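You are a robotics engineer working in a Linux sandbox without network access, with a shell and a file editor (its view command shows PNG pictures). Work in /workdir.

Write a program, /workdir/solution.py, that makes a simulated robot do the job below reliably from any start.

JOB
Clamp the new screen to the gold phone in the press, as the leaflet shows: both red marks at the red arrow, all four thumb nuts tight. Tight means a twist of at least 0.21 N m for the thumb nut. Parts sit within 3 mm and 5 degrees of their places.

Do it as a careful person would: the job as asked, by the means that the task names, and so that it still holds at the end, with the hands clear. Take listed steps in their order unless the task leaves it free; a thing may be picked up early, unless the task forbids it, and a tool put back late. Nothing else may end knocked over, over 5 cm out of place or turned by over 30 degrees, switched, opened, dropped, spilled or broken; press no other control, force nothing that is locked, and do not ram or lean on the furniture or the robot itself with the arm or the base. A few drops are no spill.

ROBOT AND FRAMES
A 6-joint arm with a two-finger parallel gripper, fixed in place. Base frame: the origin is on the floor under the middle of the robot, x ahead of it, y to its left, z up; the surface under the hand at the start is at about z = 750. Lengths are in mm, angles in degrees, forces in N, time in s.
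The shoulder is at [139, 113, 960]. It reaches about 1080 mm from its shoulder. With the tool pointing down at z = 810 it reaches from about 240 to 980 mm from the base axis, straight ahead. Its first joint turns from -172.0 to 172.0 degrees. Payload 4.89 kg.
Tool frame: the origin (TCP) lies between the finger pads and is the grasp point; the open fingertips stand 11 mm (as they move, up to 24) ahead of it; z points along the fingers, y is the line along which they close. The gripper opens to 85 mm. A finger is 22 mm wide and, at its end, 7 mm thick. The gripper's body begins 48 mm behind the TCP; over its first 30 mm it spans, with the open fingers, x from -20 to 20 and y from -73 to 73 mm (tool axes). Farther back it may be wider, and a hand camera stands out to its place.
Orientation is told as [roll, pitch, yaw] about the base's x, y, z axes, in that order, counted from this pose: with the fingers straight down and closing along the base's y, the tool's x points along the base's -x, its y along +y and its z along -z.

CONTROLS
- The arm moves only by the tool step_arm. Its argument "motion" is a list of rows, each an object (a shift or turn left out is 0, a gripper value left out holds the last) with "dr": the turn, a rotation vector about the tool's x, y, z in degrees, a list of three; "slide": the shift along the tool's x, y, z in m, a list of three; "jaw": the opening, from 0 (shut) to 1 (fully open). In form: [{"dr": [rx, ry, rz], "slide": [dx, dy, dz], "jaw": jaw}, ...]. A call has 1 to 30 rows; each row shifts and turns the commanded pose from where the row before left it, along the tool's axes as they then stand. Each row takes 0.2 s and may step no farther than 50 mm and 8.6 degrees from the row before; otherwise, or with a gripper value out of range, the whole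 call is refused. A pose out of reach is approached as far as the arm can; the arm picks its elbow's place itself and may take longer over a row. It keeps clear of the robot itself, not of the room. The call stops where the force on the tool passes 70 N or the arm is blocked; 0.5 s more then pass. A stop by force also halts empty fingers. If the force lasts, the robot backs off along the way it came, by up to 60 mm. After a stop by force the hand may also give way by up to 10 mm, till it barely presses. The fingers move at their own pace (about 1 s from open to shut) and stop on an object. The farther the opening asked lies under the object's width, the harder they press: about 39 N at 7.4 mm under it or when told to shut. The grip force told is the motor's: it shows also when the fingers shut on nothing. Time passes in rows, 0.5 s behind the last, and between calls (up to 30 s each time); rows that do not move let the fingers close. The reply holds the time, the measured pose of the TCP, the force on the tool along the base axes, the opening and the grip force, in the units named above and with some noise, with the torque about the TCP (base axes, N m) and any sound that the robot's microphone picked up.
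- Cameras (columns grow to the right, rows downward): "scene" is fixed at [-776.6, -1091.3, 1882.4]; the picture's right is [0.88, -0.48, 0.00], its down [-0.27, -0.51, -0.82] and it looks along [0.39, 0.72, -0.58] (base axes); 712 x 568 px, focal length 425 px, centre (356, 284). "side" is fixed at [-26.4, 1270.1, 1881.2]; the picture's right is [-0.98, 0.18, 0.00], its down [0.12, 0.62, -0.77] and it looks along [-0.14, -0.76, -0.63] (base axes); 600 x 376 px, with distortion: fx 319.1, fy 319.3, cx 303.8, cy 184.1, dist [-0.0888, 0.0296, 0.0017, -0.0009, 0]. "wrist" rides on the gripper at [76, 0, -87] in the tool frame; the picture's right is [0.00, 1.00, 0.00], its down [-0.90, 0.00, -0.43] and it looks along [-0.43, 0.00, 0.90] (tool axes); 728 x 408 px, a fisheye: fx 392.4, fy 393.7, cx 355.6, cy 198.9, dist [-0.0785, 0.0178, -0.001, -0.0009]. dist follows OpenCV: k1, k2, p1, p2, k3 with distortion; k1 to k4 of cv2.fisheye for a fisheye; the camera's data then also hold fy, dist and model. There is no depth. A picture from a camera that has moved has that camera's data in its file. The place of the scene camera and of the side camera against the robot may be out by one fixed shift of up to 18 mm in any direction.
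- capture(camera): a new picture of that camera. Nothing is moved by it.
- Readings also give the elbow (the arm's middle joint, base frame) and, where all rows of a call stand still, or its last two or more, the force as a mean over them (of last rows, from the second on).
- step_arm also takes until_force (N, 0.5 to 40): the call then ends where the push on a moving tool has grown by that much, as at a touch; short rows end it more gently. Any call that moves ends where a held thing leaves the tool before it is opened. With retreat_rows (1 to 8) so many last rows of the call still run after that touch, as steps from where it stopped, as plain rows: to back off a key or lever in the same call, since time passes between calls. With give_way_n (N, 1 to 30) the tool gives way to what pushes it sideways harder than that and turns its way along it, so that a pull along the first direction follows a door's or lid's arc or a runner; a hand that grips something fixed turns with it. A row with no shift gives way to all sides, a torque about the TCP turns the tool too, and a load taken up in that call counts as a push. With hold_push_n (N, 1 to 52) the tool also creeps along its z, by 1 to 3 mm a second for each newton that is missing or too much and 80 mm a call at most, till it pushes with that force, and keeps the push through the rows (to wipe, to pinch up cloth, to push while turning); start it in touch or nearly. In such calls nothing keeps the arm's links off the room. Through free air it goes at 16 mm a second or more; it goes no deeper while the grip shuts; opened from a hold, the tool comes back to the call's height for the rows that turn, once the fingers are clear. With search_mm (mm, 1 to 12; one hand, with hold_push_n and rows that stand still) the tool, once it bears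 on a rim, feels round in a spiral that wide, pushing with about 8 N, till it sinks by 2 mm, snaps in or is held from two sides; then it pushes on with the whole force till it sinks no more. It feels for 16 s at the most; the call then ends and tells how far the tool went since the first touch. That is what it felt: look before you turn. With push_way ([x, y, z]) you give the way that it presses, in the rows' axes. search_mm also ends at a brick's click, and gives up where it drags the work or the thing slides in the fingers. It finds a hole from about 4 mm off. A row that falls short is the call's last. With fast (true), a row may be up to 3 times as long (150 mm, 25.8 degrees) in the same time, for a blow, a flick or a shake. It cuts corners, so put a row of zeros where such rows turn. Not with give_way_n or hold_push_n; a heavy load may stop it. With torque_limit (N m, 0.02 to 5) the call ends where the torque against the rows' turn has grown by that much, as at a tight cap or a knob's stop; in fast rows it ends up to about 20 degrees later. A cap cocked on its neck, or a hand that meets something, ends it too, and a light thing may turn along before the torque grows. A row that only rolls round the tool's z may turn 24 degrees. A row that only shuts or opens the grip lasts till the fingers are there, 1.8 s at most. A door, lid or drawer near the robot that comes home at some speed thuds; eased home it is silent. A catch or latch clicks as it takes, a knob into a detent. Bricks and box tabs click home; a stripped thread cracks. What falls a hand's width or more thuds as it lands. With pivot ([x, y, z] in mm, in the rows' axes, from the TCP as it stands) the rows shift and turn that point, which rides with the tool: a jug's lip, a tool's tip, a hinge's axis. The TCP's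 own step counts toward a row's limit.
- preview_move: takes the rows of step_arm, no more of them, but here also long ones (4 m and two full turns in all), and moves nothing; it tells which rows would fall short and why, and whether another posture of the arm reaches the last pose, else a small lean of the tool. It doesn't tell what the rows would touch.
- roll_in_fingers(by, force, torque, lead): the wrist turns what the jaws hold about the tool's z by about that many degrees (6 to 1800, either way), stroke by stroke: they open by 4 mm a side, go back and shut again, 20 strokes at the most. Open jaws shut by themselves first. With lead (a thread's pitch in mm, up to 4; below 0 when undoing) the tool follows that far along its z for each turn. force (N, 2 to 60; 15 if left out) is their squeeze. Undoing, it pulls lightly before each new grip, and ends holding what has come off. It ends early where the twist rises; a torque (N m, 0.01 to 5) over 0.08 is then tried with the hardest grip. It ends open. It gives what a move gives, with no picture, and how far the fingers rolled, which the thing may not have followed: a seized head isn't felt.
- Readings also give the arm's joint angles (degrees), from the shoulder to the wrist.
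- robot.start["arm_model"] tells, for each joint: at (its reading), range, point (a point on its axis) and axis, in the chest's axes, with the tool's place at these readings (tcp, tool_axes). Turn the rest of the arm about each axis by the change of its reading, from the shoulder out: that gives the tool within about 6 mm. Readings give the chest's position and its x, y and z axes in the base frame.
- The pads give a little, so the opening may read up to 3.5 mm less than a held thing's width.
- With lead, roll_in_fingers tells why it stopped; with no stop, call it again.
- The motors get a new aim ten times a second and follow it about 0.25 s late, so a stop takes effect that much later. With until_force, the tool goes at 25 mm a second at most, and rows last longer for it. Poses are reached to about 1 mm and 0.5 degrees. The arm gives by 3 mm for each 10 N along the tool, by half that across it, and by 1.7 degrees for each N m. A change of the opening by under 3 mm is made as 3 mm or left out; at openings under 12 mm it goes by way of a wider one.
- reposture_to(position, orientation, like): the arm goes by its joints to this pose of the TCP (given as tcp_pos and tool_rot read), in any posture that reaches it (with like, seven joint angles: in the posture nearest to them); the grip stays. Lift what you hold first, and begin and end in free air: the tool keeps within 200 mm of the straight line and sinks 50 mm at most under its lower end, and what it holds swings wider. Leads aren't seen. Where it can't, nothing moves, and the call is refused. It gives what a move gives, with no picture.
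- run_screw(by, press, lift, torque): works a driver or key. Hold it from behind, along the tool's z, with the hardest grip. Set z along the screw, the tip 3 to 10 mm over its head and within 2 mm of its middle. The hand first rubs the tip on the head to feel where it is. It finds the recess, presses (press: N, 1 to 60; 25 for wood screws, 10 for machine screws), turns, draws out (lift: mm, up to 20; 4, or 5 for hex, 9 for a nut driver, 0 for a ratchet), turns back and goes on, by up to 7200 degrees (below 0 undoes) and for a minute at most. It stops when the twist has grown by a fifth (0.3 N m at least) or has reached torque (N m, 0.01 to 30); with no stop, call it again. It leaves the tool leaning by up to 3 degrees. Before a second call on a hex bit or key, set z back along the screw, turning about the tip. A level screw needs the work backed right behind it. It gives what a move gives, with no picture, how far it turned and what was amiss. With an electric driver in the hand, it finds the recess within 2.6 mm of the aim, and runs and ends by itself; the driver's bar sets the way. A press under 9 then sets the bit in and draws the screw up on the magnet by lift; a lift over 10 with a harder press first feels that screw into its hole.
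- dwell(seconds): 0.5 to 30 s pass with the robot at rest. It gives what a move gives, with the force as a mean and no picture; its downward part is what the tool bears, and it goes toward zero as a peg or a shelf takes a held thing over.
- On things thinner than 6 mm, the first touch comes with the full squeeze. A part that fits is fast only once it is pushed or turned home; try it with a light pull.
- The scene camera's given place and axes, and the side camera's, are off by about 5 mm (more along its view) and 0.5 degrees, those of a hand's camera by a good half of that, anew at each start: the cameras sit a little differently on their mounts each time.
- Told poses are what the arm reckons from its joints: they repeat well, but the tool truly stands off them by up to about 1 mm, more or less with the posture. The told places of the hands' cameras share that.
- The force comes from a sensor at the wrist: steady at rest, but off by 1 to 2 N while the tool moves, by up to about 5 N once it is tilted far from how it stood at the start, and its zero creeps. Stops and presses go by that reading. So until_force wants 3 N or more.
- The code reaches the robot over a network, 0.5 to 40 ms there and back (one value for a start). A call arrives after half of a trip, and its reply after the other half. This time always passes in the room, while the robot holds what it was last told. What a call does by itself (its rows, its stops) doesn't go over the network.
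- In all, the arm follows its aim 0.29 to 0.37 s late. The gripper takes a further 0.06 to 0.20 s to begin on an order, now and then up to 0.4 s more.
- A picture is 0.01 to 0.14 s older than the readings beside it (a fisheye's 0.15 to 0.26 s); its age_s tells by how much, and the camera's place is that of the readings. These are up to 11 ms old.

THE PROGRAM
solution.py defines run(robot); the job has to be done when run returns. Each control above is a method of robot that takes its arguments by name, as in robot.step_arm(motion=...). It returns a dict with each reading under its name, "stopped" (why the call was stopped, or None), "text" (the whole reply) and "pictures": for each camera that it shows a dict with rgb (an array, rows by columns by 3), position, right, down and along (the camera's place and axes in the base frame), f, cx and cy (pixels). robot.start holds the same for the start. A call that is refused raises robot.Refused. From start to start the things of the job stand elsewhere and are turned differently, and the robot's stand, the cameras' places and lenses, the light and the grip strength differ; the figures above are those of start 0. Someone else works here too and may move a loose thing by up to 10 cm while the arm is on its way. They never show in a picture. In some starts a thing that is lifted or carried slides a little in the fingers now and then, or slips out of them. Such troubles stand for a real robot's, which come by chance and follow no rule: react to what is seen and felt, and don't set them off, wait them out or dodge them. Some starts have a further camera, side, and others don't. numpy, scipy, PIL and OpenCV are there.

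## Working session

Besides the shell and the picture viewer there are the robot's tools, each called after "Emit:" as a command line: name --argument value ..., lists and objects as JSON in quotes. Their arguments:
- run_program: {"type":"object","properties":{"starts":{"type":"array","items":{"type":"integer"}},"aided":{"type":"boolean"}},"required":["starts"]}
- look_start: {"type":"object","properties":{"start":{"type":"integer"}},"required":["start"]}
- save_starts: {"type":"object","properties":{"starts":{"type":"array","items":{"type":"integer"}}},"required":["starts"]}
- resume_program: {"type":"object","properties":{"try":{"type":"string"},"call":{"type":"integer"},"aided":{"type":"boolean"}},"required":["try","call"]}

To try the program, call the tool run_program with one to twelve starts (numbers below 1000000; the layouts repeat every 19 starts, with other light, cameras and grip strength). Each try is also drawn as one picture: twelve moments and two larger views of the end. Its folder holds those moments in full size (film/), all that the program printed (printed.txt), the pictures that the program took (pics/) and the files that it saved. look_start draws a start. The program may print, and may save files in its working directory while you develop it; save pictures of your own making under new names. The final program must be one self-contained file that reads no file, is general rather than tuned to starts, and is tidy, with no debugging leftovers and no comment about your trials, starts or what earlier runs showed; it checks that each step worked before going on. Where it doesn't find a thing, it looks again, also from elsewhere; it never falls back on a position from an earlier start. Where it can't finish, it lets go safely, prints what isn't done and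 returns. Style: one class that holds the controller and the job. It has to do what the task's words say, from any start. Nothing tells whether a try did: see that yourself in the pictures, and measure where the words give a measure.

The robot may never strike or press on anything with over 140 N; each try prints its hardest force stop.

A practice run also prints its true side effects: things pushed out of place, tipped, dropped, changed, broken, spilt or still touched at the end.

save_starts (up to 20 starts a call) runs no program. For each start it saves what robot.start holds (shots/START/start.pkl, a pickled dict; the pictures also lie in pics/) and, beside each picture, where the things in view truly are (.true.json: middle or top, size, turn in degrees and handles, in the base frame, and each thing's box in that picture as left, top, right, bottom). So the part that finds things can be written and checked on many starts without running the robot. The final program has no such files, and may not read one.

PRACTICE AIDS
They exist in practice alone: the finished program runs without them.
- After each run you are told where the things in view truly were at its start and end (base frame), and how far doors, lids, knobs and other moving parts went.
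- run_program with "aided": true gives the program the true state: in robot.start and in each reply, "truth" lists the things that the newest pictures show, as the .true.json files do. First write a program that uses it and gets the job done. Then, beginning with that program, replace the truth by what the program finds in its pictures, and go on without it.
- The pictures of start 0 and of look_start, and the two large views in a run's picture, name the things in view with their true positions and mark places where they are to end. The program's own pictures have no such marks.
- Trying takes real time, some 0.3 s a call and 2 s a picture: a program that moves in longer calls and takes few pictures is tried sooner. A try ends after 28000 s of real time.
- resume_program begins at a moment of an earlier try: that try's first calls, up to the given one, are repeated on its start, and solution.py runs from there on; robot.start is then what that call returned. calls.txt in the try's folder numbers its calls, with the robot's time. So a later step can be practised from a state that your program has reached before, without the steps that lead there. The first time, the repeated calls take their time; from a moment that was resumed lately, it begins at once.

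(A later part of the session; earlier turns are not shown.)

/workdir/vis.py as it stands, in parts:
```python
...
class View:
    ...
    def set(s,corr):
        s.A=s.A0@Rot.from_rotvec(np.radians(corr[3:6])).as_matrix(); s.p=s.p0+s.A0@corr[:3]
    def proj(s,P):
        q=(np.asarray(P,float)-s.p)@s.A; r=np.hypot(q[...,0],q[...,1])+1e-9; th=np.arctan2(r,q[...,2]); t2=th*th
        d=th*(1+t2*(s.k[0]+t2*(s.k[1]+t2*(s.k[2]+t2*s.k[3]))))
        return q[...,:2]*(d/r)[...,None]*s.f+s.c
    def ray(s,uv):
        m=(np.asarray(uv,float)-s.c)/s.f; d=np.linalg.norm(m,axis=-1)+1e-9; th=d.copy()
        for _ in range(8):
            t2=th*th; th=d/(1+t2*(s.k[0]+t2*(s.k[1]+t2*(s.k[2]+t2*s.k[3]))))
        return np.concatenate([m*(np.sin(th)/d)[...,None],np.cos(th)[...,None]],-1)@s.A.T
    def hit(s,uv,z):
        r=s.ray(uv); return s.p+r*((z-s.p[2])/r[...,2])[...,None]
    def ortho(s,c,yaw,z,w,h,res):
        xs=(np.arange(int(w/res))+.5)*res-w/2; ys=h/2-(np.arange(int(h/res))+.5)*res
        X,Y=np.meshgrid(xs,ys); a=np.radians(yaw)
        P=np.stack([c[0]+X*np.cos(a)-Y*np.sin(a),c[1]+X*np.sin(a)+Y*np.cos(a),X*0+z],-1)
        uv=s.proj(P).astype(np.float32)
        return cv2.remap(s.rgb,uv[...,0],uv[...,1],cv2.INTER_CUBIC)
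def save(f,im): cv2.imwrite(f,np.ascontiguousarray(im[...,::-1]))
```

Emit:
run_program --starts '[0]'

```text
start 0: the program ran to its end; ended at 58 s after 87 calls; force stops 0; side effects: none; picture: runs/004_start0/film.png
truly, at the start (base frame, mm): press base middle [605.0, -148.0, 781.0], turned -82.0 degrees; gold phone body middle [557.0, -7.0, 770.0], turned -85.0 degrees; new screen middle [549.0, 83.0, 767.0], turned -85.0 degrees; orange foam pad middle [677.0, 48.0, 770.0], turned 5.0 degrees; blue pressure plate middle [595.0, -302.0, 764.0], turned -90.0 degrees; yellow buffer middle [615.0, -394.0, 762.0], turned -26.0 degrees; yellow buffer middle [427.0, -110.0, 756.0], turned 132.0 degrees; yellow buffer middle [408.0, -249.0, 756.0], turned 0.0 degrees; thumb nut middle [511.0, -421.0, 763.0], turned 89.0 degrees; thumb nut middle [573.0, -454.0, 763.0], turned -90.0 degrees; thumb nut middle [630.0, -454.0, 763.0], turned -90.0 degrees; thumb nut middle [833.0, -491.0, 757.0], turned -172.0 degrees; ribbed plywood board middle [600.0, 42.0, 758.0], turned -85.0 degrees; plywood peg board middle [601.0, -427.0, 755.0], turned -90.0 degrees
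truly, at the end (base frame, mm): press base middle [605.0, -148.0, 781.0], turned -82.0 degrees; gold phone body middle [557.0, -7.0, 770.0], turned -85.0 degrees; new screen middle [549.0, 83.0, 767.0], turned -85.0 degrees; orange foam pad middle [677.0, 48.0, 770.0], turned 5.0 degrees; blue pressure plate middle [595.0, -302.0, 764.0], turned -90.0 degrees; yellow buffer middle [740.0, -394.0, 756.0], turned -109.0 degrees; yellow buffer middle [615.0, -394.0, 762.0], turned -26.0 degrees; yellow buffer middle [427.0, -110.0, 756.0], turned 132.0 degrees; yellow buffer middle [408.0, -249.0, 756.0], turned 0.0 degrees; thumb nut middle [511.0, -421.0, 763.0], turned 89.0 degrees; thumb nut middle [573.0, -454.0, 763.0], turned -90.0 degrees; thumb nut middle [630.0, -454.0, 763.0], turned -90.0 degrees; thumb nut middle [833.0, -491.0, 757.0], turned -172.0 degrees; plywood peg board middle [601.0, -427.0, 755.0], turned -90.0 degrees; shield can middle [617.0, -543.0, 764.0], turned -92.0 degrees; sim reader middle [561.0, -541.0, 765.0], turned -92.0 degrees

   settled [598.9, -300.5, 830.3] [0.0, 0.0, 0.0] [ 522.9 -300.1  916.2] [-41.7, 29.2, 0.0, 102.0, 131.3, 90.0, -41.6]
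   settled [598.9, -300.5, 830.3] [0.0, 0.0, 0.0] [ 522.9 -300.1  916.2] [-41.7, 29.2, 0.0, 102.0, 131.3, 90.0, -41.6]
   settled [598.9, -300.5, 830.3] [0.0, 0.0, 0.0] [ 522.9 -300.1  916.2] [-41.7, 29.2, 0.0, 102.0, 131.3, 90.0, -41.6]
   settled [598.9, -300.5, 830.3] [0.0, 0.0, 0.0] [ 522.9 -300.1  916.2] [-41.7, 29.2, 0.0, 102.0, 131.3, 90.0, -41.6]
   settled [598.9, -300.5, 830.3] [0.0, 0.0, 0.0] [ 522.9 -300.1  916.2] [-41.7, 29.2, 0.0, 102.0, 131.3, 90.0, -41.6]
   settled [598.4, -299.6, 830.2] [0.0, 0.0, 0.0] [ 522.6 -299.1  916.1] [-41.6, 29.2, 0.0, 102.2, 131.4, 90.0, -41.6]
   settled [598.4, -299.5, 830.2] [0.0, 0.0, 0.0] [ 522.6 -299.1  916.1] [-41.6, 29.2, 0.0, 102.2, 131.4, 90.0, -41.6]
   settled [598.4, -299.5, 830.2] [0.0, 0.0, 0.0] [ 522.6 -299.1  916.1] [-41.6, 29.2, 0.0, 102.2, 131.4, 90.0, -41.6]
   settled [598.4, -299.6, 830.2] [0.0, 0.0, 0.0] [ 522.6 -299.1  916.1] [-41.6, 29.2, 0.0, 102.2, 131.4, 90.0, -41.6]
   settled [598.4, -299.6, 830.2] [0.0, 0.0, 0.0] [ 522.6 -299.1  916.1] [-41.6, 29.2, 0.0, 102.2, 131.4, 90.0, -41.6]
   settled [598.4, -299.6, 830.2] [0.0, 0.0, 0.0] [ 522.6 -299.1  916.1] [-41.6, 29.2, 0.0, 102.2, 131.4, 90.0, -41.6]
   settled [598.4, -299.5, 830.2] [0.0, 0.0, 0.0] [ 522.6 -299.1  916.1] [-41.6, 29.2, 0.0, 102.2, 131.4, 90.0, -41.6]
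   settled [598.5, -299.4, 829.2] [0.0, 0.0, 0.0] [ 522.5 -299.1  915. ] [-41.6, 29.2, 0.0, 102.2, 131.5, 90.0, -41.6]
   settled [598.5, -299.4, 829.2] [0.0, 0.0, 0.0] [ 522.5 -299.1  915. ] [-41.6, 29.2, 0.0, 102.2, 131.5, 90.0, -41.6]
   settled [598.5, -299.4, 829.2] [0.0, 0.0, 0.0] [ 522.5 -299.1  915. ] [-41.6, 29.2, 0.0, 102.2, 131.5, 90.0, -41.6]
   settled [598.5, -299.4, 829.2] [0.0, 0.0, 0.0] [ 522.5 -299.1  915. ] [-41.6, 29.2, 0.0, 102.2, 131.5, 90.0, -41.6]
   settled [598.5, -299.4, 829.2] [0.0, 0.0, 0.0] [ 522.5 -299.1  915. ] [-41.6, 29.2, 0.0, 102.2, 131.5, 90.0, -41.6]
   settled [598.5, -299.4, 829.2] [0.0, 0.0, 0.0] [ 522.5 -299.1  915. ] [-41.6, 29.2, 0.0, 102.2, 131.5, 90.0, -41.6]
   settled [598.5, -299.4, 829.2] [0.0, 0.0, 0.0] [ 522.5 -299.1  915. ] [-41.6, 29.2, 0.0, 102.2, 131.5, 90.0, -41.6]
   settled [598.5, -299.4, 829.2] [0.0, 0.0, 0.0] [ 522.5 -299.1  915. ] [-41.6, 29.2, 0.0, 102.2, 131.5, 90.0, -41.6]
   settled [598.5, -299.4, 829.2] [0.0, 0.0, 0.0] [ 522.5 -299.1  915. ] [-41.6, 29.2, 0.0, 102.2, 131.5, 90.0, -41.6]
```

```bash
cd /workdir; python3 - <<'E'
from vis import *
log=pickle.load(open('runs/004_start0/log.pkl','rb'))
v0=View(log[0][3])
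def O(l):
    v=View(log[0][3]); v.rgb=l[3]['rgb']; return v.ortho([595,-302],0,756,130,130,0.25)[...,2].astype(np.float32)-v.ortho([595,-302],0,756,130,130,0.25)[...,0]
o0=O(log[0])
m=np.zeros(o0.shape,np.uint8); m[:,20:300]=1
for l in log:
    W=np.eye(2,3,dtype=np.float32)
    _,W=cv2.findTransformECC(o0,O(l),W,cv2.MOTION_TRANSLATION,(3,50,1e-6),m,5)
    v=View(l[3]); 
    pr=v0.hit(v.proj([580,-302,756]),756)-[580,-302,756]
    print(np.round(l[1]-log[0][1],2),np.round(v.p-v0.p,2),'pred',np.round(-pr[:2],2),'img',np.round([-W[0,2]*.25,W[1,2]*.25],2),l[4])
E
```

```text
[0. 0. 0.] [0. 0. 0.] pred [0. 0.] img [0. 0.] [-41.6, 29.3, 0.0, 101.9, 131.2, 90.0, -41.6]
[0. 0. 0.] [0.1 0.  0. ] pred [0.1  0.02] img [-0.01 -0.  ] [-41.6, 29.3, 0.0, 101.9, 131.2, 90.0, -41.6]
[0. 0. 0.] [0.1 0.  0. ] pred [0.1  0.02] img [-0.01 -0.01] [-41.6, 29.3, 0.0, 101.9, 131.2, 90.0, -41.6]
[0. 0. 0.] [0.1 0.  0. ] pred [0.1  0.02] img [-0.01  0.  ] [-41.6, 29.3, 0.0, 101.9, 131.2, 90.0, -41.6]
[0. 0. 0.] [0.1 0.  0. ] pred [0.1  0.02] img [-0. -0.] [-41.6, 29.3, 0.0, 101.9, 131.2, 90.0, -41.6]
[-1.2 -0.4 -0.1] [-1.1 -0.3 -0.2] pred [-1.17 -0.23] img [-0.97 -0.21] [-41.7, 29.2, 0.0, 102.0, 131.3, 90.0, -41.6]
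[-1.2 -0.4 -0.1] [-1.1 -0.3 -0.2] pred [-1.17 -0.23] img [-0.97 -0.2 ] [-41.7, 29.2, 0.0, 102.0, 131.3, 90.0, -41.6]
[-1.2 -0.4 -0.1] [-1.1 -0.3 -0.2] pred [-1.17 -0.23] img [-0.97 -0.2 ] [-41.7, 29.2, 0.0, 102.0, 131.3, 90.0, -41.6]
[-1.2 -0.4 -0.1] [-1.1 -0.3 -0.2] pred [-1.17 -0.23] img [-0.97 -0.2 ] [-41.7, 29.2, 0.0, 102.0, 131.3, 90.0, -41.6]
[-1.2 -0.4 -0.1] [-1.1 -0.3 -0.2] pred [-1.17 -0.23] img [-0.97 -0.2 ] [-41.7, 29.2, 0.0, 102.0, 131.3, 90.0, -41.6]
[-1.2 -0.4 -0.1] [-1.1 -0.3 -0.2] pred [-1.17 -0.23] img [-0.97 -0.2 ] [-41.7, 29.2, 0.0, 102.0, 131.3, 90.0, -41.6]
[-1.2 -0.4 -0.1] [-1.1 -0.3 -0.2] pred [-1.17 -0.23] img [-0.97 -0.2 ] [-41.7, 29.2, 0.0, 102.0, 131.3, 90.0, -41.6]
[-1.2 -0.4 -0.1] [-1.1 -0.3 -0.2] pred [-1.17 -0.23] img [-0.97 -0.2 ] [-41.7, 29.2, 0.0, 102.0, 131.3, 90.0, -41.6]
[-1.7  0.5 -0.2] [-1.4  0.7 -0.3] pred [-1.52  0.72] img [-1.35  0.89] [-41.6, 29.2, 0.0, 102.2, 131.4, 90.0, -41.6]
[-1.7  0.6 -0.2] [-1.4  0.7 -0.3] pred [-1.52  0.73] img [-1.33  0.89] [-41.6, 29.2, 0.0, 102.2, 131.4, 90.0, -41.6]
[-1.7  0.6 -0.2] [-1.4  0.7 -0.3] pred [-1.52  0.72] img [-1.33  0.89] [-41.6, 29.2, 0.0, 102.2, 131.4, 90.0, -41.6]
[-1.7  0.5 -0.2] [-1.4  0.7 -0.3] pred [-1.52  0.72] img [-1.33  0.89] [-41.6, 29.2, 0.0, 102.2, 131.4, 90.0, -41.6]
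[-1.7  0.5 -0.2] [-1.4  0.7 -0.3] pred [-1.52  0.72] img [-1.33  0.89] [-41.6, 29.2, 0.0, 102.2, 131.4, 90.0, -41.6]
[-1.7  0.5 -0.2] [-1.4  0.7 -0.3] pred [-1.52  0.72] img [-1.33  0.89] [-41.6, 29.2, 0.0, 102.2, 131.4, 90.0, -41.6]
[-1.7  0.6 -0.2] [-1.4  0.7 -0.3] pred [-1.52  0.72] img [-1.33  0.9 ] [-41.6, 29.2, 0.0, 102.2, 131.4, 90.0, -41.6]
[-1.6  0.7 -1.2] [-1.5  0.7 -1.4] pred [-1.98  0.75] img [-1.54  0.98] [-41.6, 29.2, 0.0, 102.2, 131.5, 90.0, -41.6]
[-1.6  0.7 -1.2] [-1.5  0.7 -1.4] pred [-1.98  0.74] img [-1.54  0.96] [-41.6, 29.2, 0.0, 102.2, 131.5, 90.0, -41.6]
[-1.6  0.7 -1.2] [-1.5  0.7 -1.4] pred [-1.98  0.74] img [-1.54  0.97] [-41.6, 29.2, 0.0, 102.2, 131.5, 90.0, -41.6]
[-1.6  0.7 -1.2] [-1.5  0.7 -1.4] pred [-1.98  0.74] img [-1.54  0.95] [-41.6, 29.2, 0.0, 102.2, 131.5, 90.0, -41.6]
[-1.6  0.7 -1.2] [-1.5  0.7 -1.4] pred [-1.98  0.74] img [-1.54  0.97] [-41.6, 29.2, 0.0, 102.2, 131.5, 90.0, -41.6]
[-1.6  0.7 -1.2] [-1.5  0.7 -1.4] pred [-1.98  0.75] img [-1.54  0.96] [-41.6, 29.2, 0.0, 102.2, 131.5, 90.0, -41.6]
[-1.6  0.7 -1.2] [-1.5  0.7 -1.4] pred [-1.98  0.75] img [-1.54  0.98] [-41.6, 29.2, 0.0, 102.2, 131.5, 90.0, -41.6]
[-1.6  0.7 -1.2] [-1.5  0.7 -1.4] pred [-1.98  0.75] img [-1.54  0.98] [-41.6, 29.2, 0.0, 102.2, 131.5, 90.0, -41.6]
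[-1.6  0.7 -1.2] [-1.5  0.7 -1.4] pred [-1.98  0.74] img [-1.54  0.97] [-41.6, 29.2, 0.0, 102.2, 131.5, 90.0, -41.6]
```

```bash
cd /workdir; cat > base.py <<'E'
import numpy as np, cv2, time, pickle
from scipy.spatial.transform import Rotation as Rot
np.set_printoptions(suppress=True,linewidth=200)
DOWN=np.diag([-1.,1.,-1.])
def ori(roll,pitch,yaw): return Rot.from_euler('xyz',[roll,pitch,yaw],degrees=True).as_matrix()@DOWN
class Arm:
    def __init__(s,robot):
        s.r=robot; s.take(robot.start); s.sync(); s.log=[]
    def sync(s): s.cp=s.p.copy(); s.cR=s.R.copy()
    def take(s,rep):
        s.rep=rep
        if 'tcp_pos' in rep:
            s.p=np.array(rep['tcp_pos'],float); s.R=ori(*rep['tool_rot'])
        return rep
    def rows(s,p,R,step=40,turn=8,jaw=None):
        p=np.array(p,float)
        rv=Rot.from_matrix(s.cR.T@R).as_rotvec()
        n=int(max(1,np.ceil(np.linalg.norm(p-s.cp)/step),np.ceil(np.degrees(np.linalg.norm(rv))/turn)))
        out=[];Rc=s.cR
        for i in range(n):
            row={'dr':list(np.degrees(rv)/n),'slide':list(Rc.T@(p-s.cp)/n/1000)}
            if jaw is not None: row['jaw']=jaw/85
            out.append(row); Rc=Rc@Rot.from_rotvec(rv/n).as_matrix()
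        return out
    def say(s,tag=''):
        r=s.rep
        print(tag,r['tcp_pos'],r['tool_rot'],'F',r.get('mean force',r['wrist_force']),'T',r['ft_torque'],'gap',r['finger_gap'],r['grasp_force'],r['stopped'],'t',r['time_s'],{k:v for k,v in r.items() if k not in ('tcp_pos','tool_rot','wrist_force','mean force','ft_torque','finger_gap','grasp_force','stopped','time_s','text','pictures','truth','joint angles','elbow','chest position','chest axes',"joints allow a turn about the tool's z of")} or '')
    def go(s,p,R=None,step=40,turn=8,jaw=None,**kw):
        R=s.cR if R is None else R
        rows=s.rows(p,R,step,turn,jaw)
        s.cp=np.array(p,float); s.cR=R
        for i in range(0,len(rows),30):
            s.take(s.r.step_arm(motion=rows[i:i+30],**kw))
            if s.rep['stopped']: s.sync(); break
        s.say('go '+str(np.round(p,1))+' ->')
        return s.rep
    def jaw(s,j):
        s.take(s.r.step_arm(motion=[{'jaw':j/85}])); s.say('jaw %g'%j)
    def cam(s,c,R):
        return s.go(np.array(c)-R@np.array([76,0,-86.]),R)
    def look(s,t,d,pitch,yaw,tag='look'):
        R=Rot.from_euler('z',yaw,degrees=True).as_matrix()@ori(0,pitch,0)
        s.cam(np.array(t)-R@np.array([-0.4317,0,0.902])*d,R); return s.shot(tag)
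    def snap(s,c='wrist'):
        return s.r.capture(camera=c)
    def shot(s,tag=''):
        s.take(s.r.dwell(seconds=0.5)); r=s.snap()
        s.log.append((tag,s.p.copy(),s.R.copy(),r['pictures']['wrist'],s.rep['joint angles'],s.cp.copy(),s.cR.copy(),s.rep['finger_gap'],r.get('truth')))
        pickle.dump(s.log,open('log.pkl','wb'))
        return r
    def truth(s,*names):
        for t in s.rep.get('truth',[]):
            if any(n in t['name'] for n in names): print('   TRUE',t['name'],t['centre'],t.get('yaw'),t.get('tilt'),t.get('foot_top_z'))
E
cat > ex4.py <<'E'
def run(robot):
    a=Arm(robot)
    def err(tag):
        r=a.shot(tag); pc=r['pictures']['wrist']
        print('ERR',tag,np.round(a.p-a.cp,2),np.round(np.degrees(Rot.from_matrix(a.R@a.cR.T).as_rotvec()),2),'cam',np.round(pc['position']-a.cp-a.cR@[76,0,-86],2))
    for yaw in (8,53,98,53,8,-37,-82,-127):
        R=Rot.from_euler('z',yaw,degrees=True).as_matrix()@ori(0,10,0)
        a.cam(np.array([605,-148,770])-R@np.array([-0.4317,0,0.902])*230,R); err('press')
        p=a.cp.copy()
        a.take(robot.step_arm(motion=[{'slide':[0,0,-0.004]},{'slide':[0,0,0.004]}])); err('press')
    a.go([600,-148,900],ori(0,0,0)); err('a')
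    for k in range(8):
        a.go(a.cp+[3,0,0]); err('b')
    for k in range(8):
        a.go(a.cp+[0,3,0]); err('c')
E
cat base.py ex4.py > solution.py
```

```text
(no output)
```

Emit:
run_program --starts '[0]'

```text
start 0: the program ran to its end; ended at 75 s after 99 calls; force stops 0; side effects: none; picture: runs/005_start0/film.png
truly, at the start (base frame, mm): press base middle [605.0, -148.0, 781.0], turned -82.0 degrees; gold phone body middle [557.0, -7.0, 770.0], turned -85.0 degrees; new screen middle [549.0, 83.0, 767.0], turned -85.0 degrees; orange foam pad middle [677.0, 48.0, 770.0], turned 5.0 degrees; blue pressure plate middle [595.0, -302.0, 764.0], turned -90.0 degrees; yellow buffer middle [615.0, -394.0, 762.0], turned -26.0 degrees; yellow buffer middle [427.0, -110.0, 756.0], turned 132.0 degrees; yellow buffer middle [408.0, -249.0, 756.0], turned 0.0 degrees; thumb nut middle [511.0, -421.0, 763.0], turned 89.0 degrees; thumb nut middle [573.0, -454.0, 763.0], turned -90.0 degrees; thumb nut middle [630.0, -454.0, 763.0], turned -90.0 degrees; thumb nut middle [833.0, -491.0, 757.0], turned -172.0 degrees; ribbed plywood board middle [600.0, 42.0, 758.0], turned -85.0 degrees; plywood peg board middle [601.0, -427.0, 755.0], turned -90.0 degrees
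truly, at the end (base frame, mm): press base middle [605.0, -148.0, 781.0], turned -82.0 degrees; gold phone body middle [557.0, -7.0, 770.0], turned -85.0 degrees; new screen middle [549.0, 83.0, 767.0], turned -85.0 degrees; orange foam pad middle [677.0, 48.0, 770.0], turned 5.0 degrees; blue pressure plate middle [595.0, -302.0, 764.0], turned -90.0 degrees; yellow buffer middle [740.0, -394.0, 756.0], turned -109.0 degrees; yellow buffer middle [615.0, -394.0, 762.0], turned -26.0 degrees; yellow buffer middle [427.0, -110.0, 756.0], turned 132.0 degrees; yellow buffer middle [408.0, -249.0, 756.0], turned 0.0 degrees; thumb nut middle [511.0, -421.0, 763.0], turned 89.0 degrees; thumb nut middle [573.0, -454.0, 763.0], turned -90.0 degrees; thumb nut middle [630.0, -454.0, 763.0], turned -90.0 degrees; thumb nut middle [833.0, -491.0, 757.0], turned -172.0 degrees; ribbed plywood board middle [600.0, 42.0, 758.0], turned -85.0 degrees; press leaflet middle [886.0, -220.0, 883.0], turned -92.0 degrees; plywood peg board middle [601.0, -427.0, 755.0], turned -90.0 degrees
-148.6, 900.0] [0.1, 0.0, -0.3] F [-0.5, -0.2, -0.4] T [0.02, -0.09, 0.0] gap 85.2 0.0 None t 50.9 
ERR b [ 0.  -0.6  0. ] [ 0.1 -0.  -0.3] cam [-0.1  0.   0. ]
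go [ 615. -148.  900.] -> [614.6, -148.7, 900.0] [0.1, 0.0, -0.3] F [-0.5, 0.2, -0.4] T [-0.03, -0.1, 0.01] gap 85.2 0.0 None t 52.8 
ERR b [ 0.1 -1.  -0.1] [ 0.1 -0.  -0.3] cam [ 0.1 -0.6 -0.2]
go [ 618. -148.  900.] -> [617.4, -149.0, 899.8] [0.1, 0.0, -0.3] F [-0.8, 0.4, -0.4] T [-0.06, -0.12, -0.01] gap 85.2 0.0 None t 54.6 
ERR b [-0.7 -1.  -0.3] [ 0.1 -0.  -0.3] cam [-0.8 -0.4  0. ]
go [ 621. -148.  900.] -> [621.0, -148.7, 900.0] [0.1, 0.0, -0.3] F [-0.5, 0.1, -0.2] T [-0.03, -0.09, 0.0] gap 85.2 0.0 None t 56.5 
ERR b [-0.1 -0.7  0.1] [ 0.1 -0.  -0.3] cam [-0.3 -0.3  0. ]
go [ 624. -148.  900.] -> [623.5, -149.3, 899.7] [0.1, 0.0, -0.3] F [-0.2, 0.0, -0.7] T [-0.01, -0.04, 0.0] gap 85.2 0.0 None t 58.4 
ERR b [-0.4 -1.5 -0.3] [ 0.1 -0.  -0.3] cam [-0.3 -0.9  0.1]
go [ 624. -145.  900.] -> [623.4, -145.7, 900.0] [0.1, 0.0, -0.3] F [0.1, -0.8, 0.3] T [0.11, 0.0, 0.01] gap 85.2 0.0 None t 60.3 
ERR c [-0.6 -0.7 -0.1] [ 0.1 -0.  -0.3] cam [-0.8 -0.4 -0.1]
go [ 624. -142.  900.] -> [623.8, -142.7, 899.7] [0.1, 0.0, -0.3] F [-0.4, -0.7, -0.6] T [0.11, -0.09, 0.0] gap 85.2 0.2 None t 62.2 
ERR c [-0.2 -0.8 -0.4] [ 0.1 -0.  -0.3] cam [-0.2 -0.3  0. ]
go [ 624. -139.  900.] -> [623.4, -139.6, 899.8] [0.1, 0.0, -0.3] F [-0.3, -0.3, -0.2] T [0.05, -0.06, 0.0] gap 85.2 0.1 None t 64.0 
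ERR c [-0.5 -0.6 -0.2] [ 0.1 -0.  -0.3] cam [-0.6 -0.3 -0.3]
go [ 624. -136.  900.] -> [623.5, -137.3, 899.9] [0.1, 0.0, -0.3] F [-0.4, 0.1, -0.8] T [-0.02, -0.06, 0.0] gap 85.2 0.0 None t 65.9 
ERR c [-0.5 -1.4 -0.1] [ 0.1 -0.  -0.3] cam [-0.6 -0.9 -0.2]
go [ 624. -133.  900.] -> [623.9, -134.5, 899.7] [0.1, 0.0, -0.3] F [-0.2, 0.2, -0.3] T [-0.02, -0.04, 0.01] gap 85.2 0.2 None t 67.8 
ERR c [-0.1 -1.5 -0.2] [ 0.1 -0.  -0.3] cam [ 0.1 -0.9 -0.1]
go [ 624. -130.  900.] -> [623.8, -130.7, 899.7] [0.1, 0.0, -0.3] F [0.0, -0.1, -0.2] T [0.02, -0.03, 0.0] gap 85.2 0.0 None t 69.7 
ERR c [-0.2 -0.7 -0.4] [ 0.1 -0.  -0.3] cam [-0.4 -0.5 -0.2]
go [ 624. -127.  900.] -> [624.0, -128.0, 900.0] [0.1, 0.0, -0.3] F [-0.3, -0.6, -0.4] T [0.07, -0.06, 0.01] gap 85.2 0.1 None t 71.6 
ERR c [ 0.  -1.  -0.1] [ 0.1 -0.  -0.3] cam [ 0.1 -0.5 -0.2]
go [ 624. -124.  900.] -> [623.7, -124.2, 899.7] [0.1, 0.0, -0.3] F [-0.7, -0.4, 0.0] T [0.06, -0.12, 0.0] gap 85.2 0.0 None t 73.5 
ERR c [-0.2 -0.5 -0.3] [ 0.1 -0.  -0.3] cam [-0.1 -0.2 -0.3]
```

```bash
cd /workdir; grep ERR runs/005_start0/printed.txt
```

```text
ERR press [ 0.13 -0.94 -0.56] [ 0.01 -0.1   0.  ] cam [ 0.26 -0.91 -0.65]
ERR press [ 0.23 -0.34  0.24] [ 0.01 -0.1   0.  ] cam [ 0.36 -0.01  0.05]
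ERR press [-0.59 -0.63 -0.06] [-0.06 -0.08  0.02] cam [-0.23 -0.68 -0.05]
ERR press [ 0.21  0.07 -0.06] [-0.06 -0.08  0.02] cam [ 0.07  0.12 -0.15]
ERR press [-0.06 -0.47  0.24] [ 0.07  0.21 -0.13] cam [ 0.51 -0.74  0.15]
ERR press [-0.16 -0.47 -0.16] [ 0.07  0.21 -0.13] cam [ 0.51 -0.74 -0.25]
ERR press [-0.29 -0.03 -0.36] [-0.06 -0.08  0.22] cam [ 0.07  0.02 -0.25]
ERR press [-0.29 -0.03 -0.06] [-0.06 -0.08  0.22] cam [-0.03  0.02 -0.05]
ERR press [ 0.13 -0.54 -0.06] [-0.11  0.09 -0.18] cam [0.26 0.09 0.15]
ERR press [ 0.03 -0.54  0.04] [-0.11  0.09 -0.18] cam [0.16 0.09 0.35]
ERR press [ 0.27 -0.91 -0.26] [-0.02  0.14 -0.18] cam [ 1.02 -0.47 -0.05]
ERR press [ 0.17 -0.91 -0.26] [-0.02  0.14 -0.18] cam [ 0.92 -0.47 -0.05]
ERR press [-0.14 -0.83 -0.26] [-0.3  -0.04 -0.1 ] cam [ 0.09  0.14 -0.25]
ERR press [-0.14 -1.13 -0.06] [-0.3  -0.04 -0.1 ] cam [ 0.09 -0.16 -0.05]
ERR press [-0.11 -1.27  0.14] [ 0.06  0.08 -0.18] cam [ 0.73 -1.32 -0.05]
ERR press [-0.71 -0.87 -0.06] [ 0.06  0.08 -0.18] cam [ 0.23 -1.02 -0.25]
ERR a [-0.5 -0.3 -0.1] [ 0.1 -0.  -0.3] cam [-0.4 -0.1 -0.1]
ERR b [-0.3 -1.   0. ] [ 0.1 -0.  -0.3] cam [-0.3 -0.6 -0.1]
ERR b [ 0.  -0.7 -0.1] [ 0.1 -0.  -0.3] cam [-0.1 -0.2 -0.1]
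ERR b [-0.7 -0.7  0.1] [ 0.1 -0.  -0.3] cam [-0.6 -0.5 -0.1]
ERR b [ 0.  -0.6  0. ] [ 0.1 -0.  -0.3] cam [-0.1  0.   0. ]
ERR b [ 0.1 -1.  -0.1] [ 0.1 -0.  -0.3] cam [ 0.1 -0.6 -0.2]
ERR b [-0.7 -1.  -0.3] [ 0.1 -0.  -0.3] cam [-0.8 -0.4  0. ]
ERR b [-0.1 -0.7  0.1] [ 0.1 -0.  -0.3] cam [-0.3 -0.3  0. ]
ERR b [-0.4 -1.5 -0.3] [ 0.1 -0.  -0.3] cam [-0.3 -0.9  0.1]
ERR c [-0.6 -0.7 -0.1] [ 0.1 -0.  -0.3] cam [-0.8 -0.4 -0.1]
ERR c [-0.2 -0.8 -0.4] [ 0.1 -0.  -0.3] cam [-0.2 -0.3  0. ]
ERR c [-0.5 -0.6 -0.2] [ 0.1 -0.  -0.3] cam [-0.6 -0.3 -0.3]
ERR c [-0.5 -1.4 -0.1] [ 0.1 -0.  -0.3] cam [-0.6 -0.9 -0.2]
ERR c [-0.1 -1.5 -0.2] [ 0.1 -0.  -0.3] cam [ 0.1 -0.9 -0.1]
ERR c [-0.2 -0.7 -0.4] [ 0.1 -0.  -0.3] cam [-0.4 -0.5 -0.2]
ERR c [ 0.  -1.  -0.1] [ 0.1 -0.  -0.3] cam [ 0.1 -0.5 -0.2]
ERR c [-0.2 -0.5 -0.3] [ 0.1 -0.  -0.3] cam [-0.1 -0.2 -0.3]
```

```bash
cd /workdir; cat > geo1.py <<'E'
from vis import *
from scipy.optimize import least_squares
log=pickle.load(open('runs/003_start0/log.pkl','rb'))
V=[View(l[3]) for l in log[:22]]
# generic bundle adjustment on SIFT tracks, for offline measuring
sift=cv2.SIFT_create(contrastThreshold=0.01)
K=[]
for v in V:
    c=v.hit(v.c,760); im=v.ortho(c,0,760,500,500,0.6)
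    g=cv2.cvtColor(im,cv2.COLOR_RGB2GRAY)
    kp,d=sift.detectAndCompute(g,None)
    xy=np.array([k.pt for k in kp]); P=np.column_stack([c[0]+(xy[:,0]+.5)*.6-250,c[1]+250-(xy[:,1]+.5)*.6,0*xy[:,0]+760])
    K.append((v.proj(P),d,P))
M=[]
for i in range(len(V)):
  for j in range(i):
    ms=cv2.BFMatcher().knnMatch(K[i][1],K[j][1],k=2)
    for a,b in ms:
        if a.distance<0.7*b.distance and np.linalg.norm(K[i][2][a.queryIdx]-K[j][2][a.trainIdx])<25: M.append((i,j,*K[i][0][a.queryIdx],*K[j][0][a.trainIdx]))
M=np.array(M); print(len(M))
I=M[:,0].astype(int);J=M[:,1].astype(int)
def rays(x):
    a=np.zeros((len(M),3));b=a.copy();pa=a.copy();pb=a.copy()
    for k,v in enumerate(V):
        v.set(x); a[I==k]=v.ray(M[I==k,2:4]); b[J==k]=v.ray(M[J==k,4:6]); pa[I==k]=v.p; pb[J==k]=v.p
    return a,b,pa,pb
def res(x):
    a,b,pa,pb=rays(x); n=np.cross(a,b); n/=np.linalg.norm(n,axis=1)[:,None]
    return ((pa-pb)*n).sum(1)
r=least_squares(res,np.zeros(6),loss='cauchy',f_scale=0.5); print(r.x,np.median(abs(res(np.zeros(6)))),np.median(abs(res(r.x))))
np.save('corr0.npy',r.x)
for v in V: v.set(r.x)
ims=[V[i].ortho([605,-148],8,z,200,130,0.22) for i,z in ((1,762),(3,762),(7,762),(10,762),(3,811),(7,811))]
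save('v/a.png',np.vstack([np.hstack(ims[k:k+2]) for k in (0,2,4)]))
E
python3 geo1.py
```

```text
3256
[ 1.05345745  0.92153329  0.60215592 -0.07924291  0.1633622   0.1946582 ] 1.2433551739390398 0.35371509632884224
```

View /workdir/v/a.png

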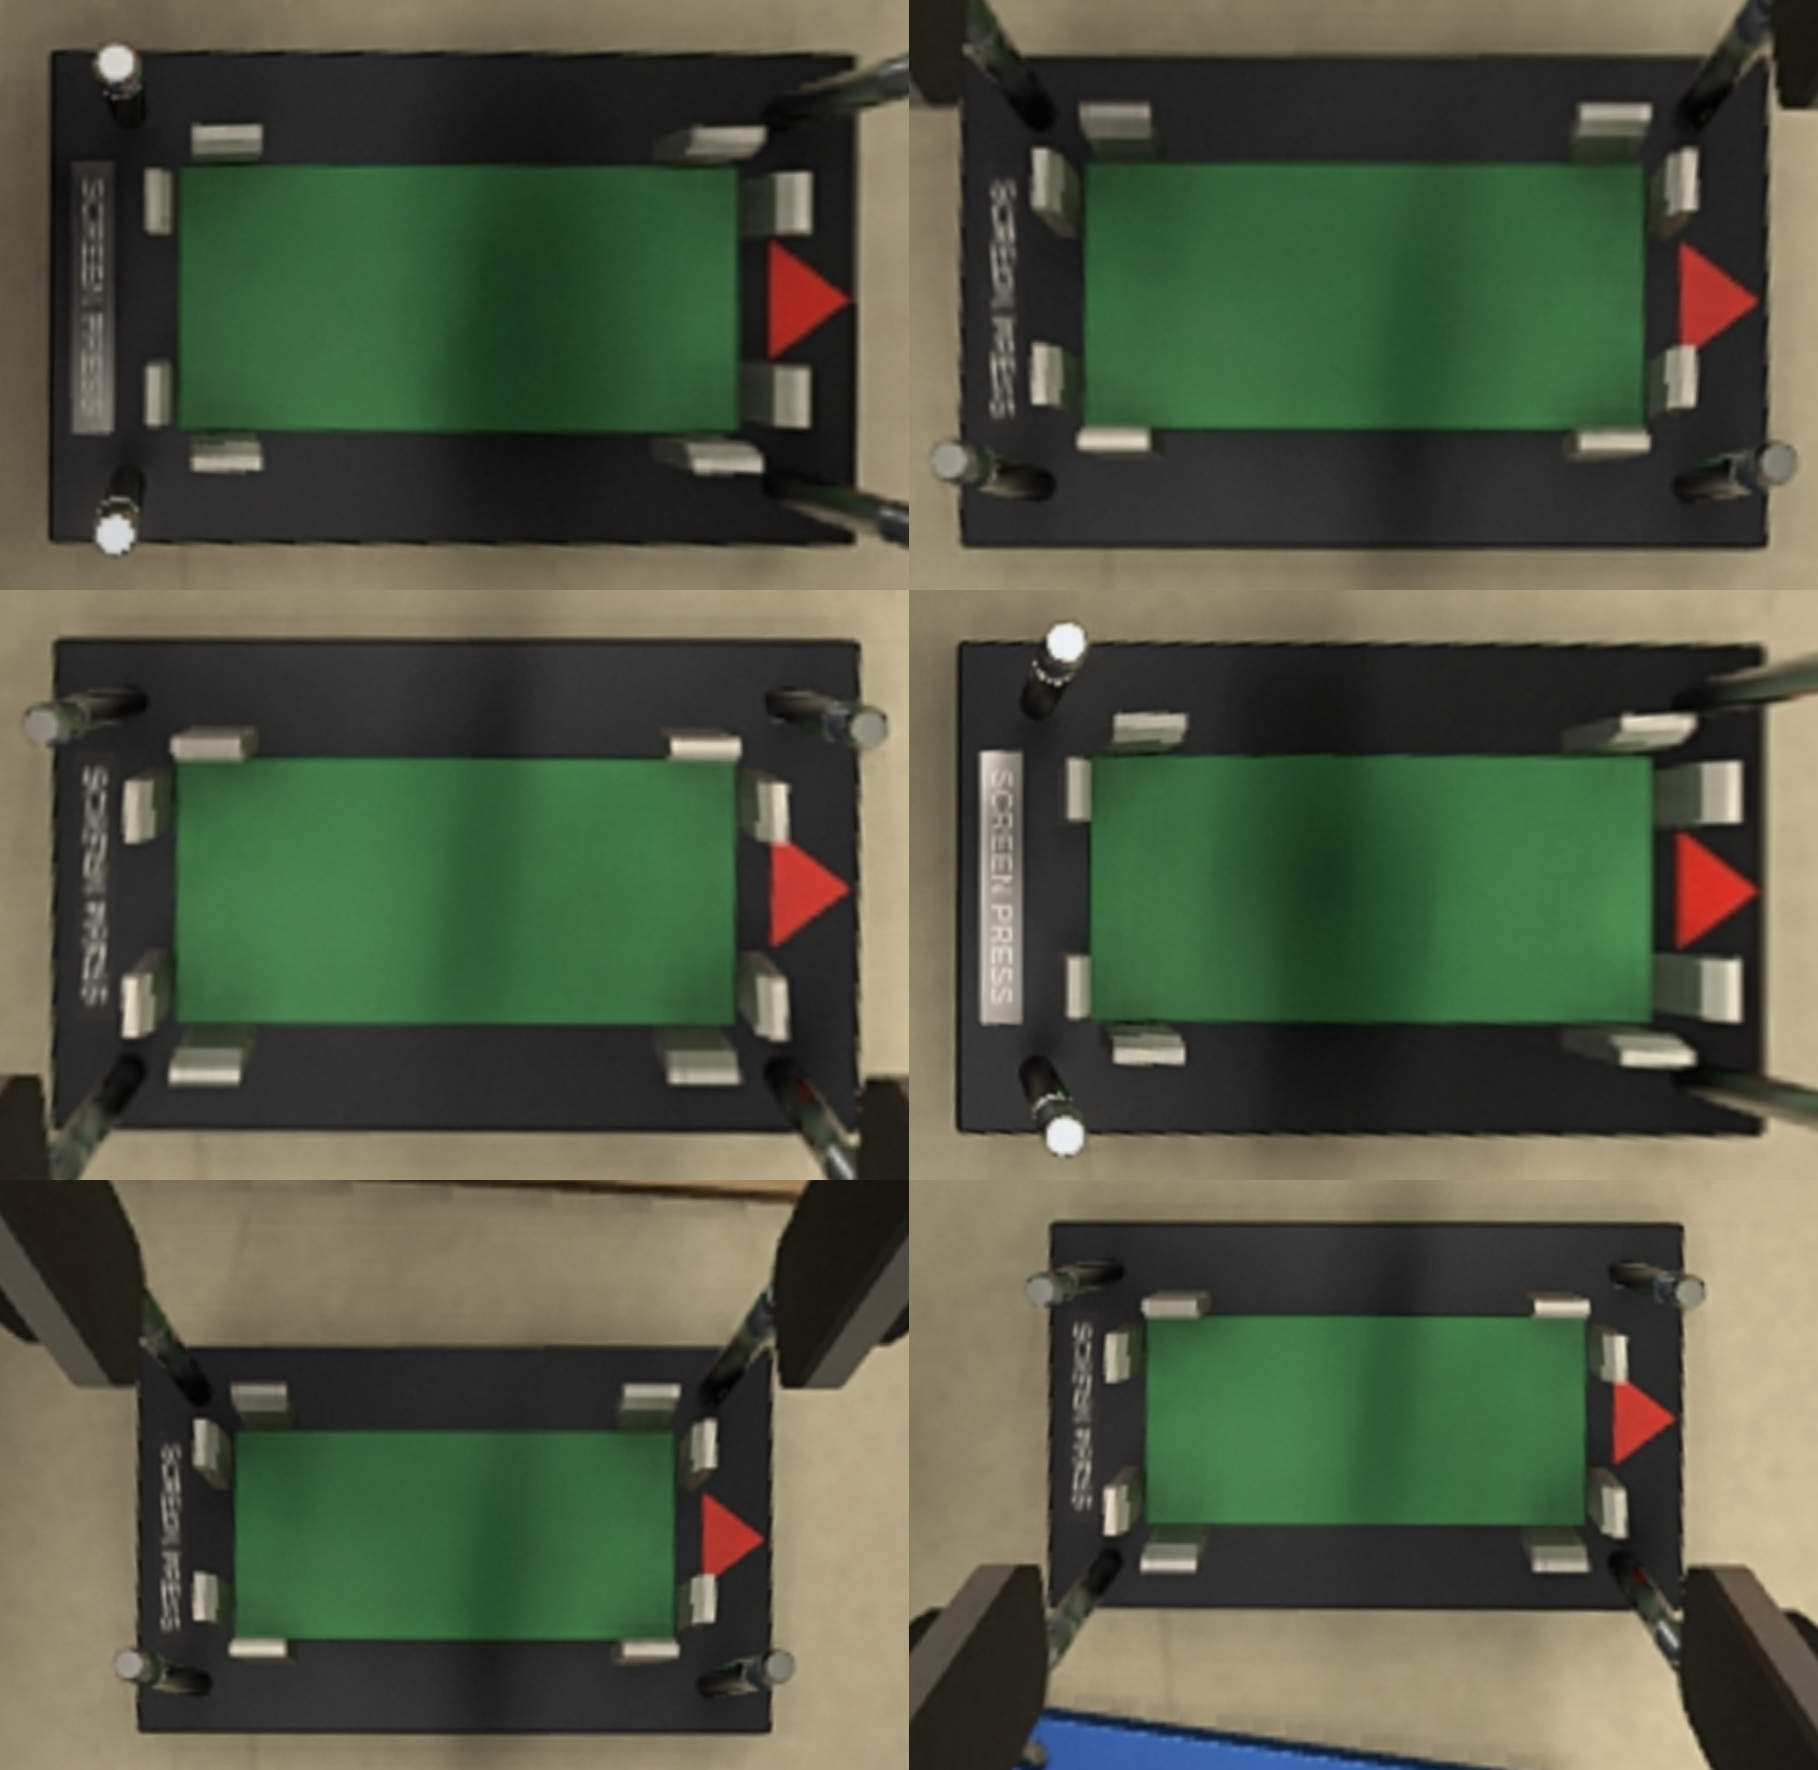

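```bash
cd /workdir; cat > geo2.py <<'E'
from vis import *
log=pickle.load(open('runs/003_start0/log.pkl','rb'))
c=np.load('corr0.npy')
V=[View(l[3],c) for l in log]
ims=[V[i].ortho([557,-7],5,773,140,80,0.155) for i in (15,16,17)]
ims2=[V[i].ortho([549,83],5,769,140,80,0.155) for i in (15,16,17)]
save('v/a.png',np.hstack([np.vstack(ims),np.vstack(ims2)]))
ims=[V[i].ortho([595,-302],0,755,190,120,0.21) for i in (12,13,14)]
ims2=[V[i].ortho([677,48],95,774,190,120,0.21) for i in (18,19)]+[V[20].ortho([600,-425],0,771,95,60,0.105)]
save('v/b.png',np.hstack([np.vstack(ims),np.vstack(ims2)]))
E
python3 geo2.py
```

```text
(no output)
```

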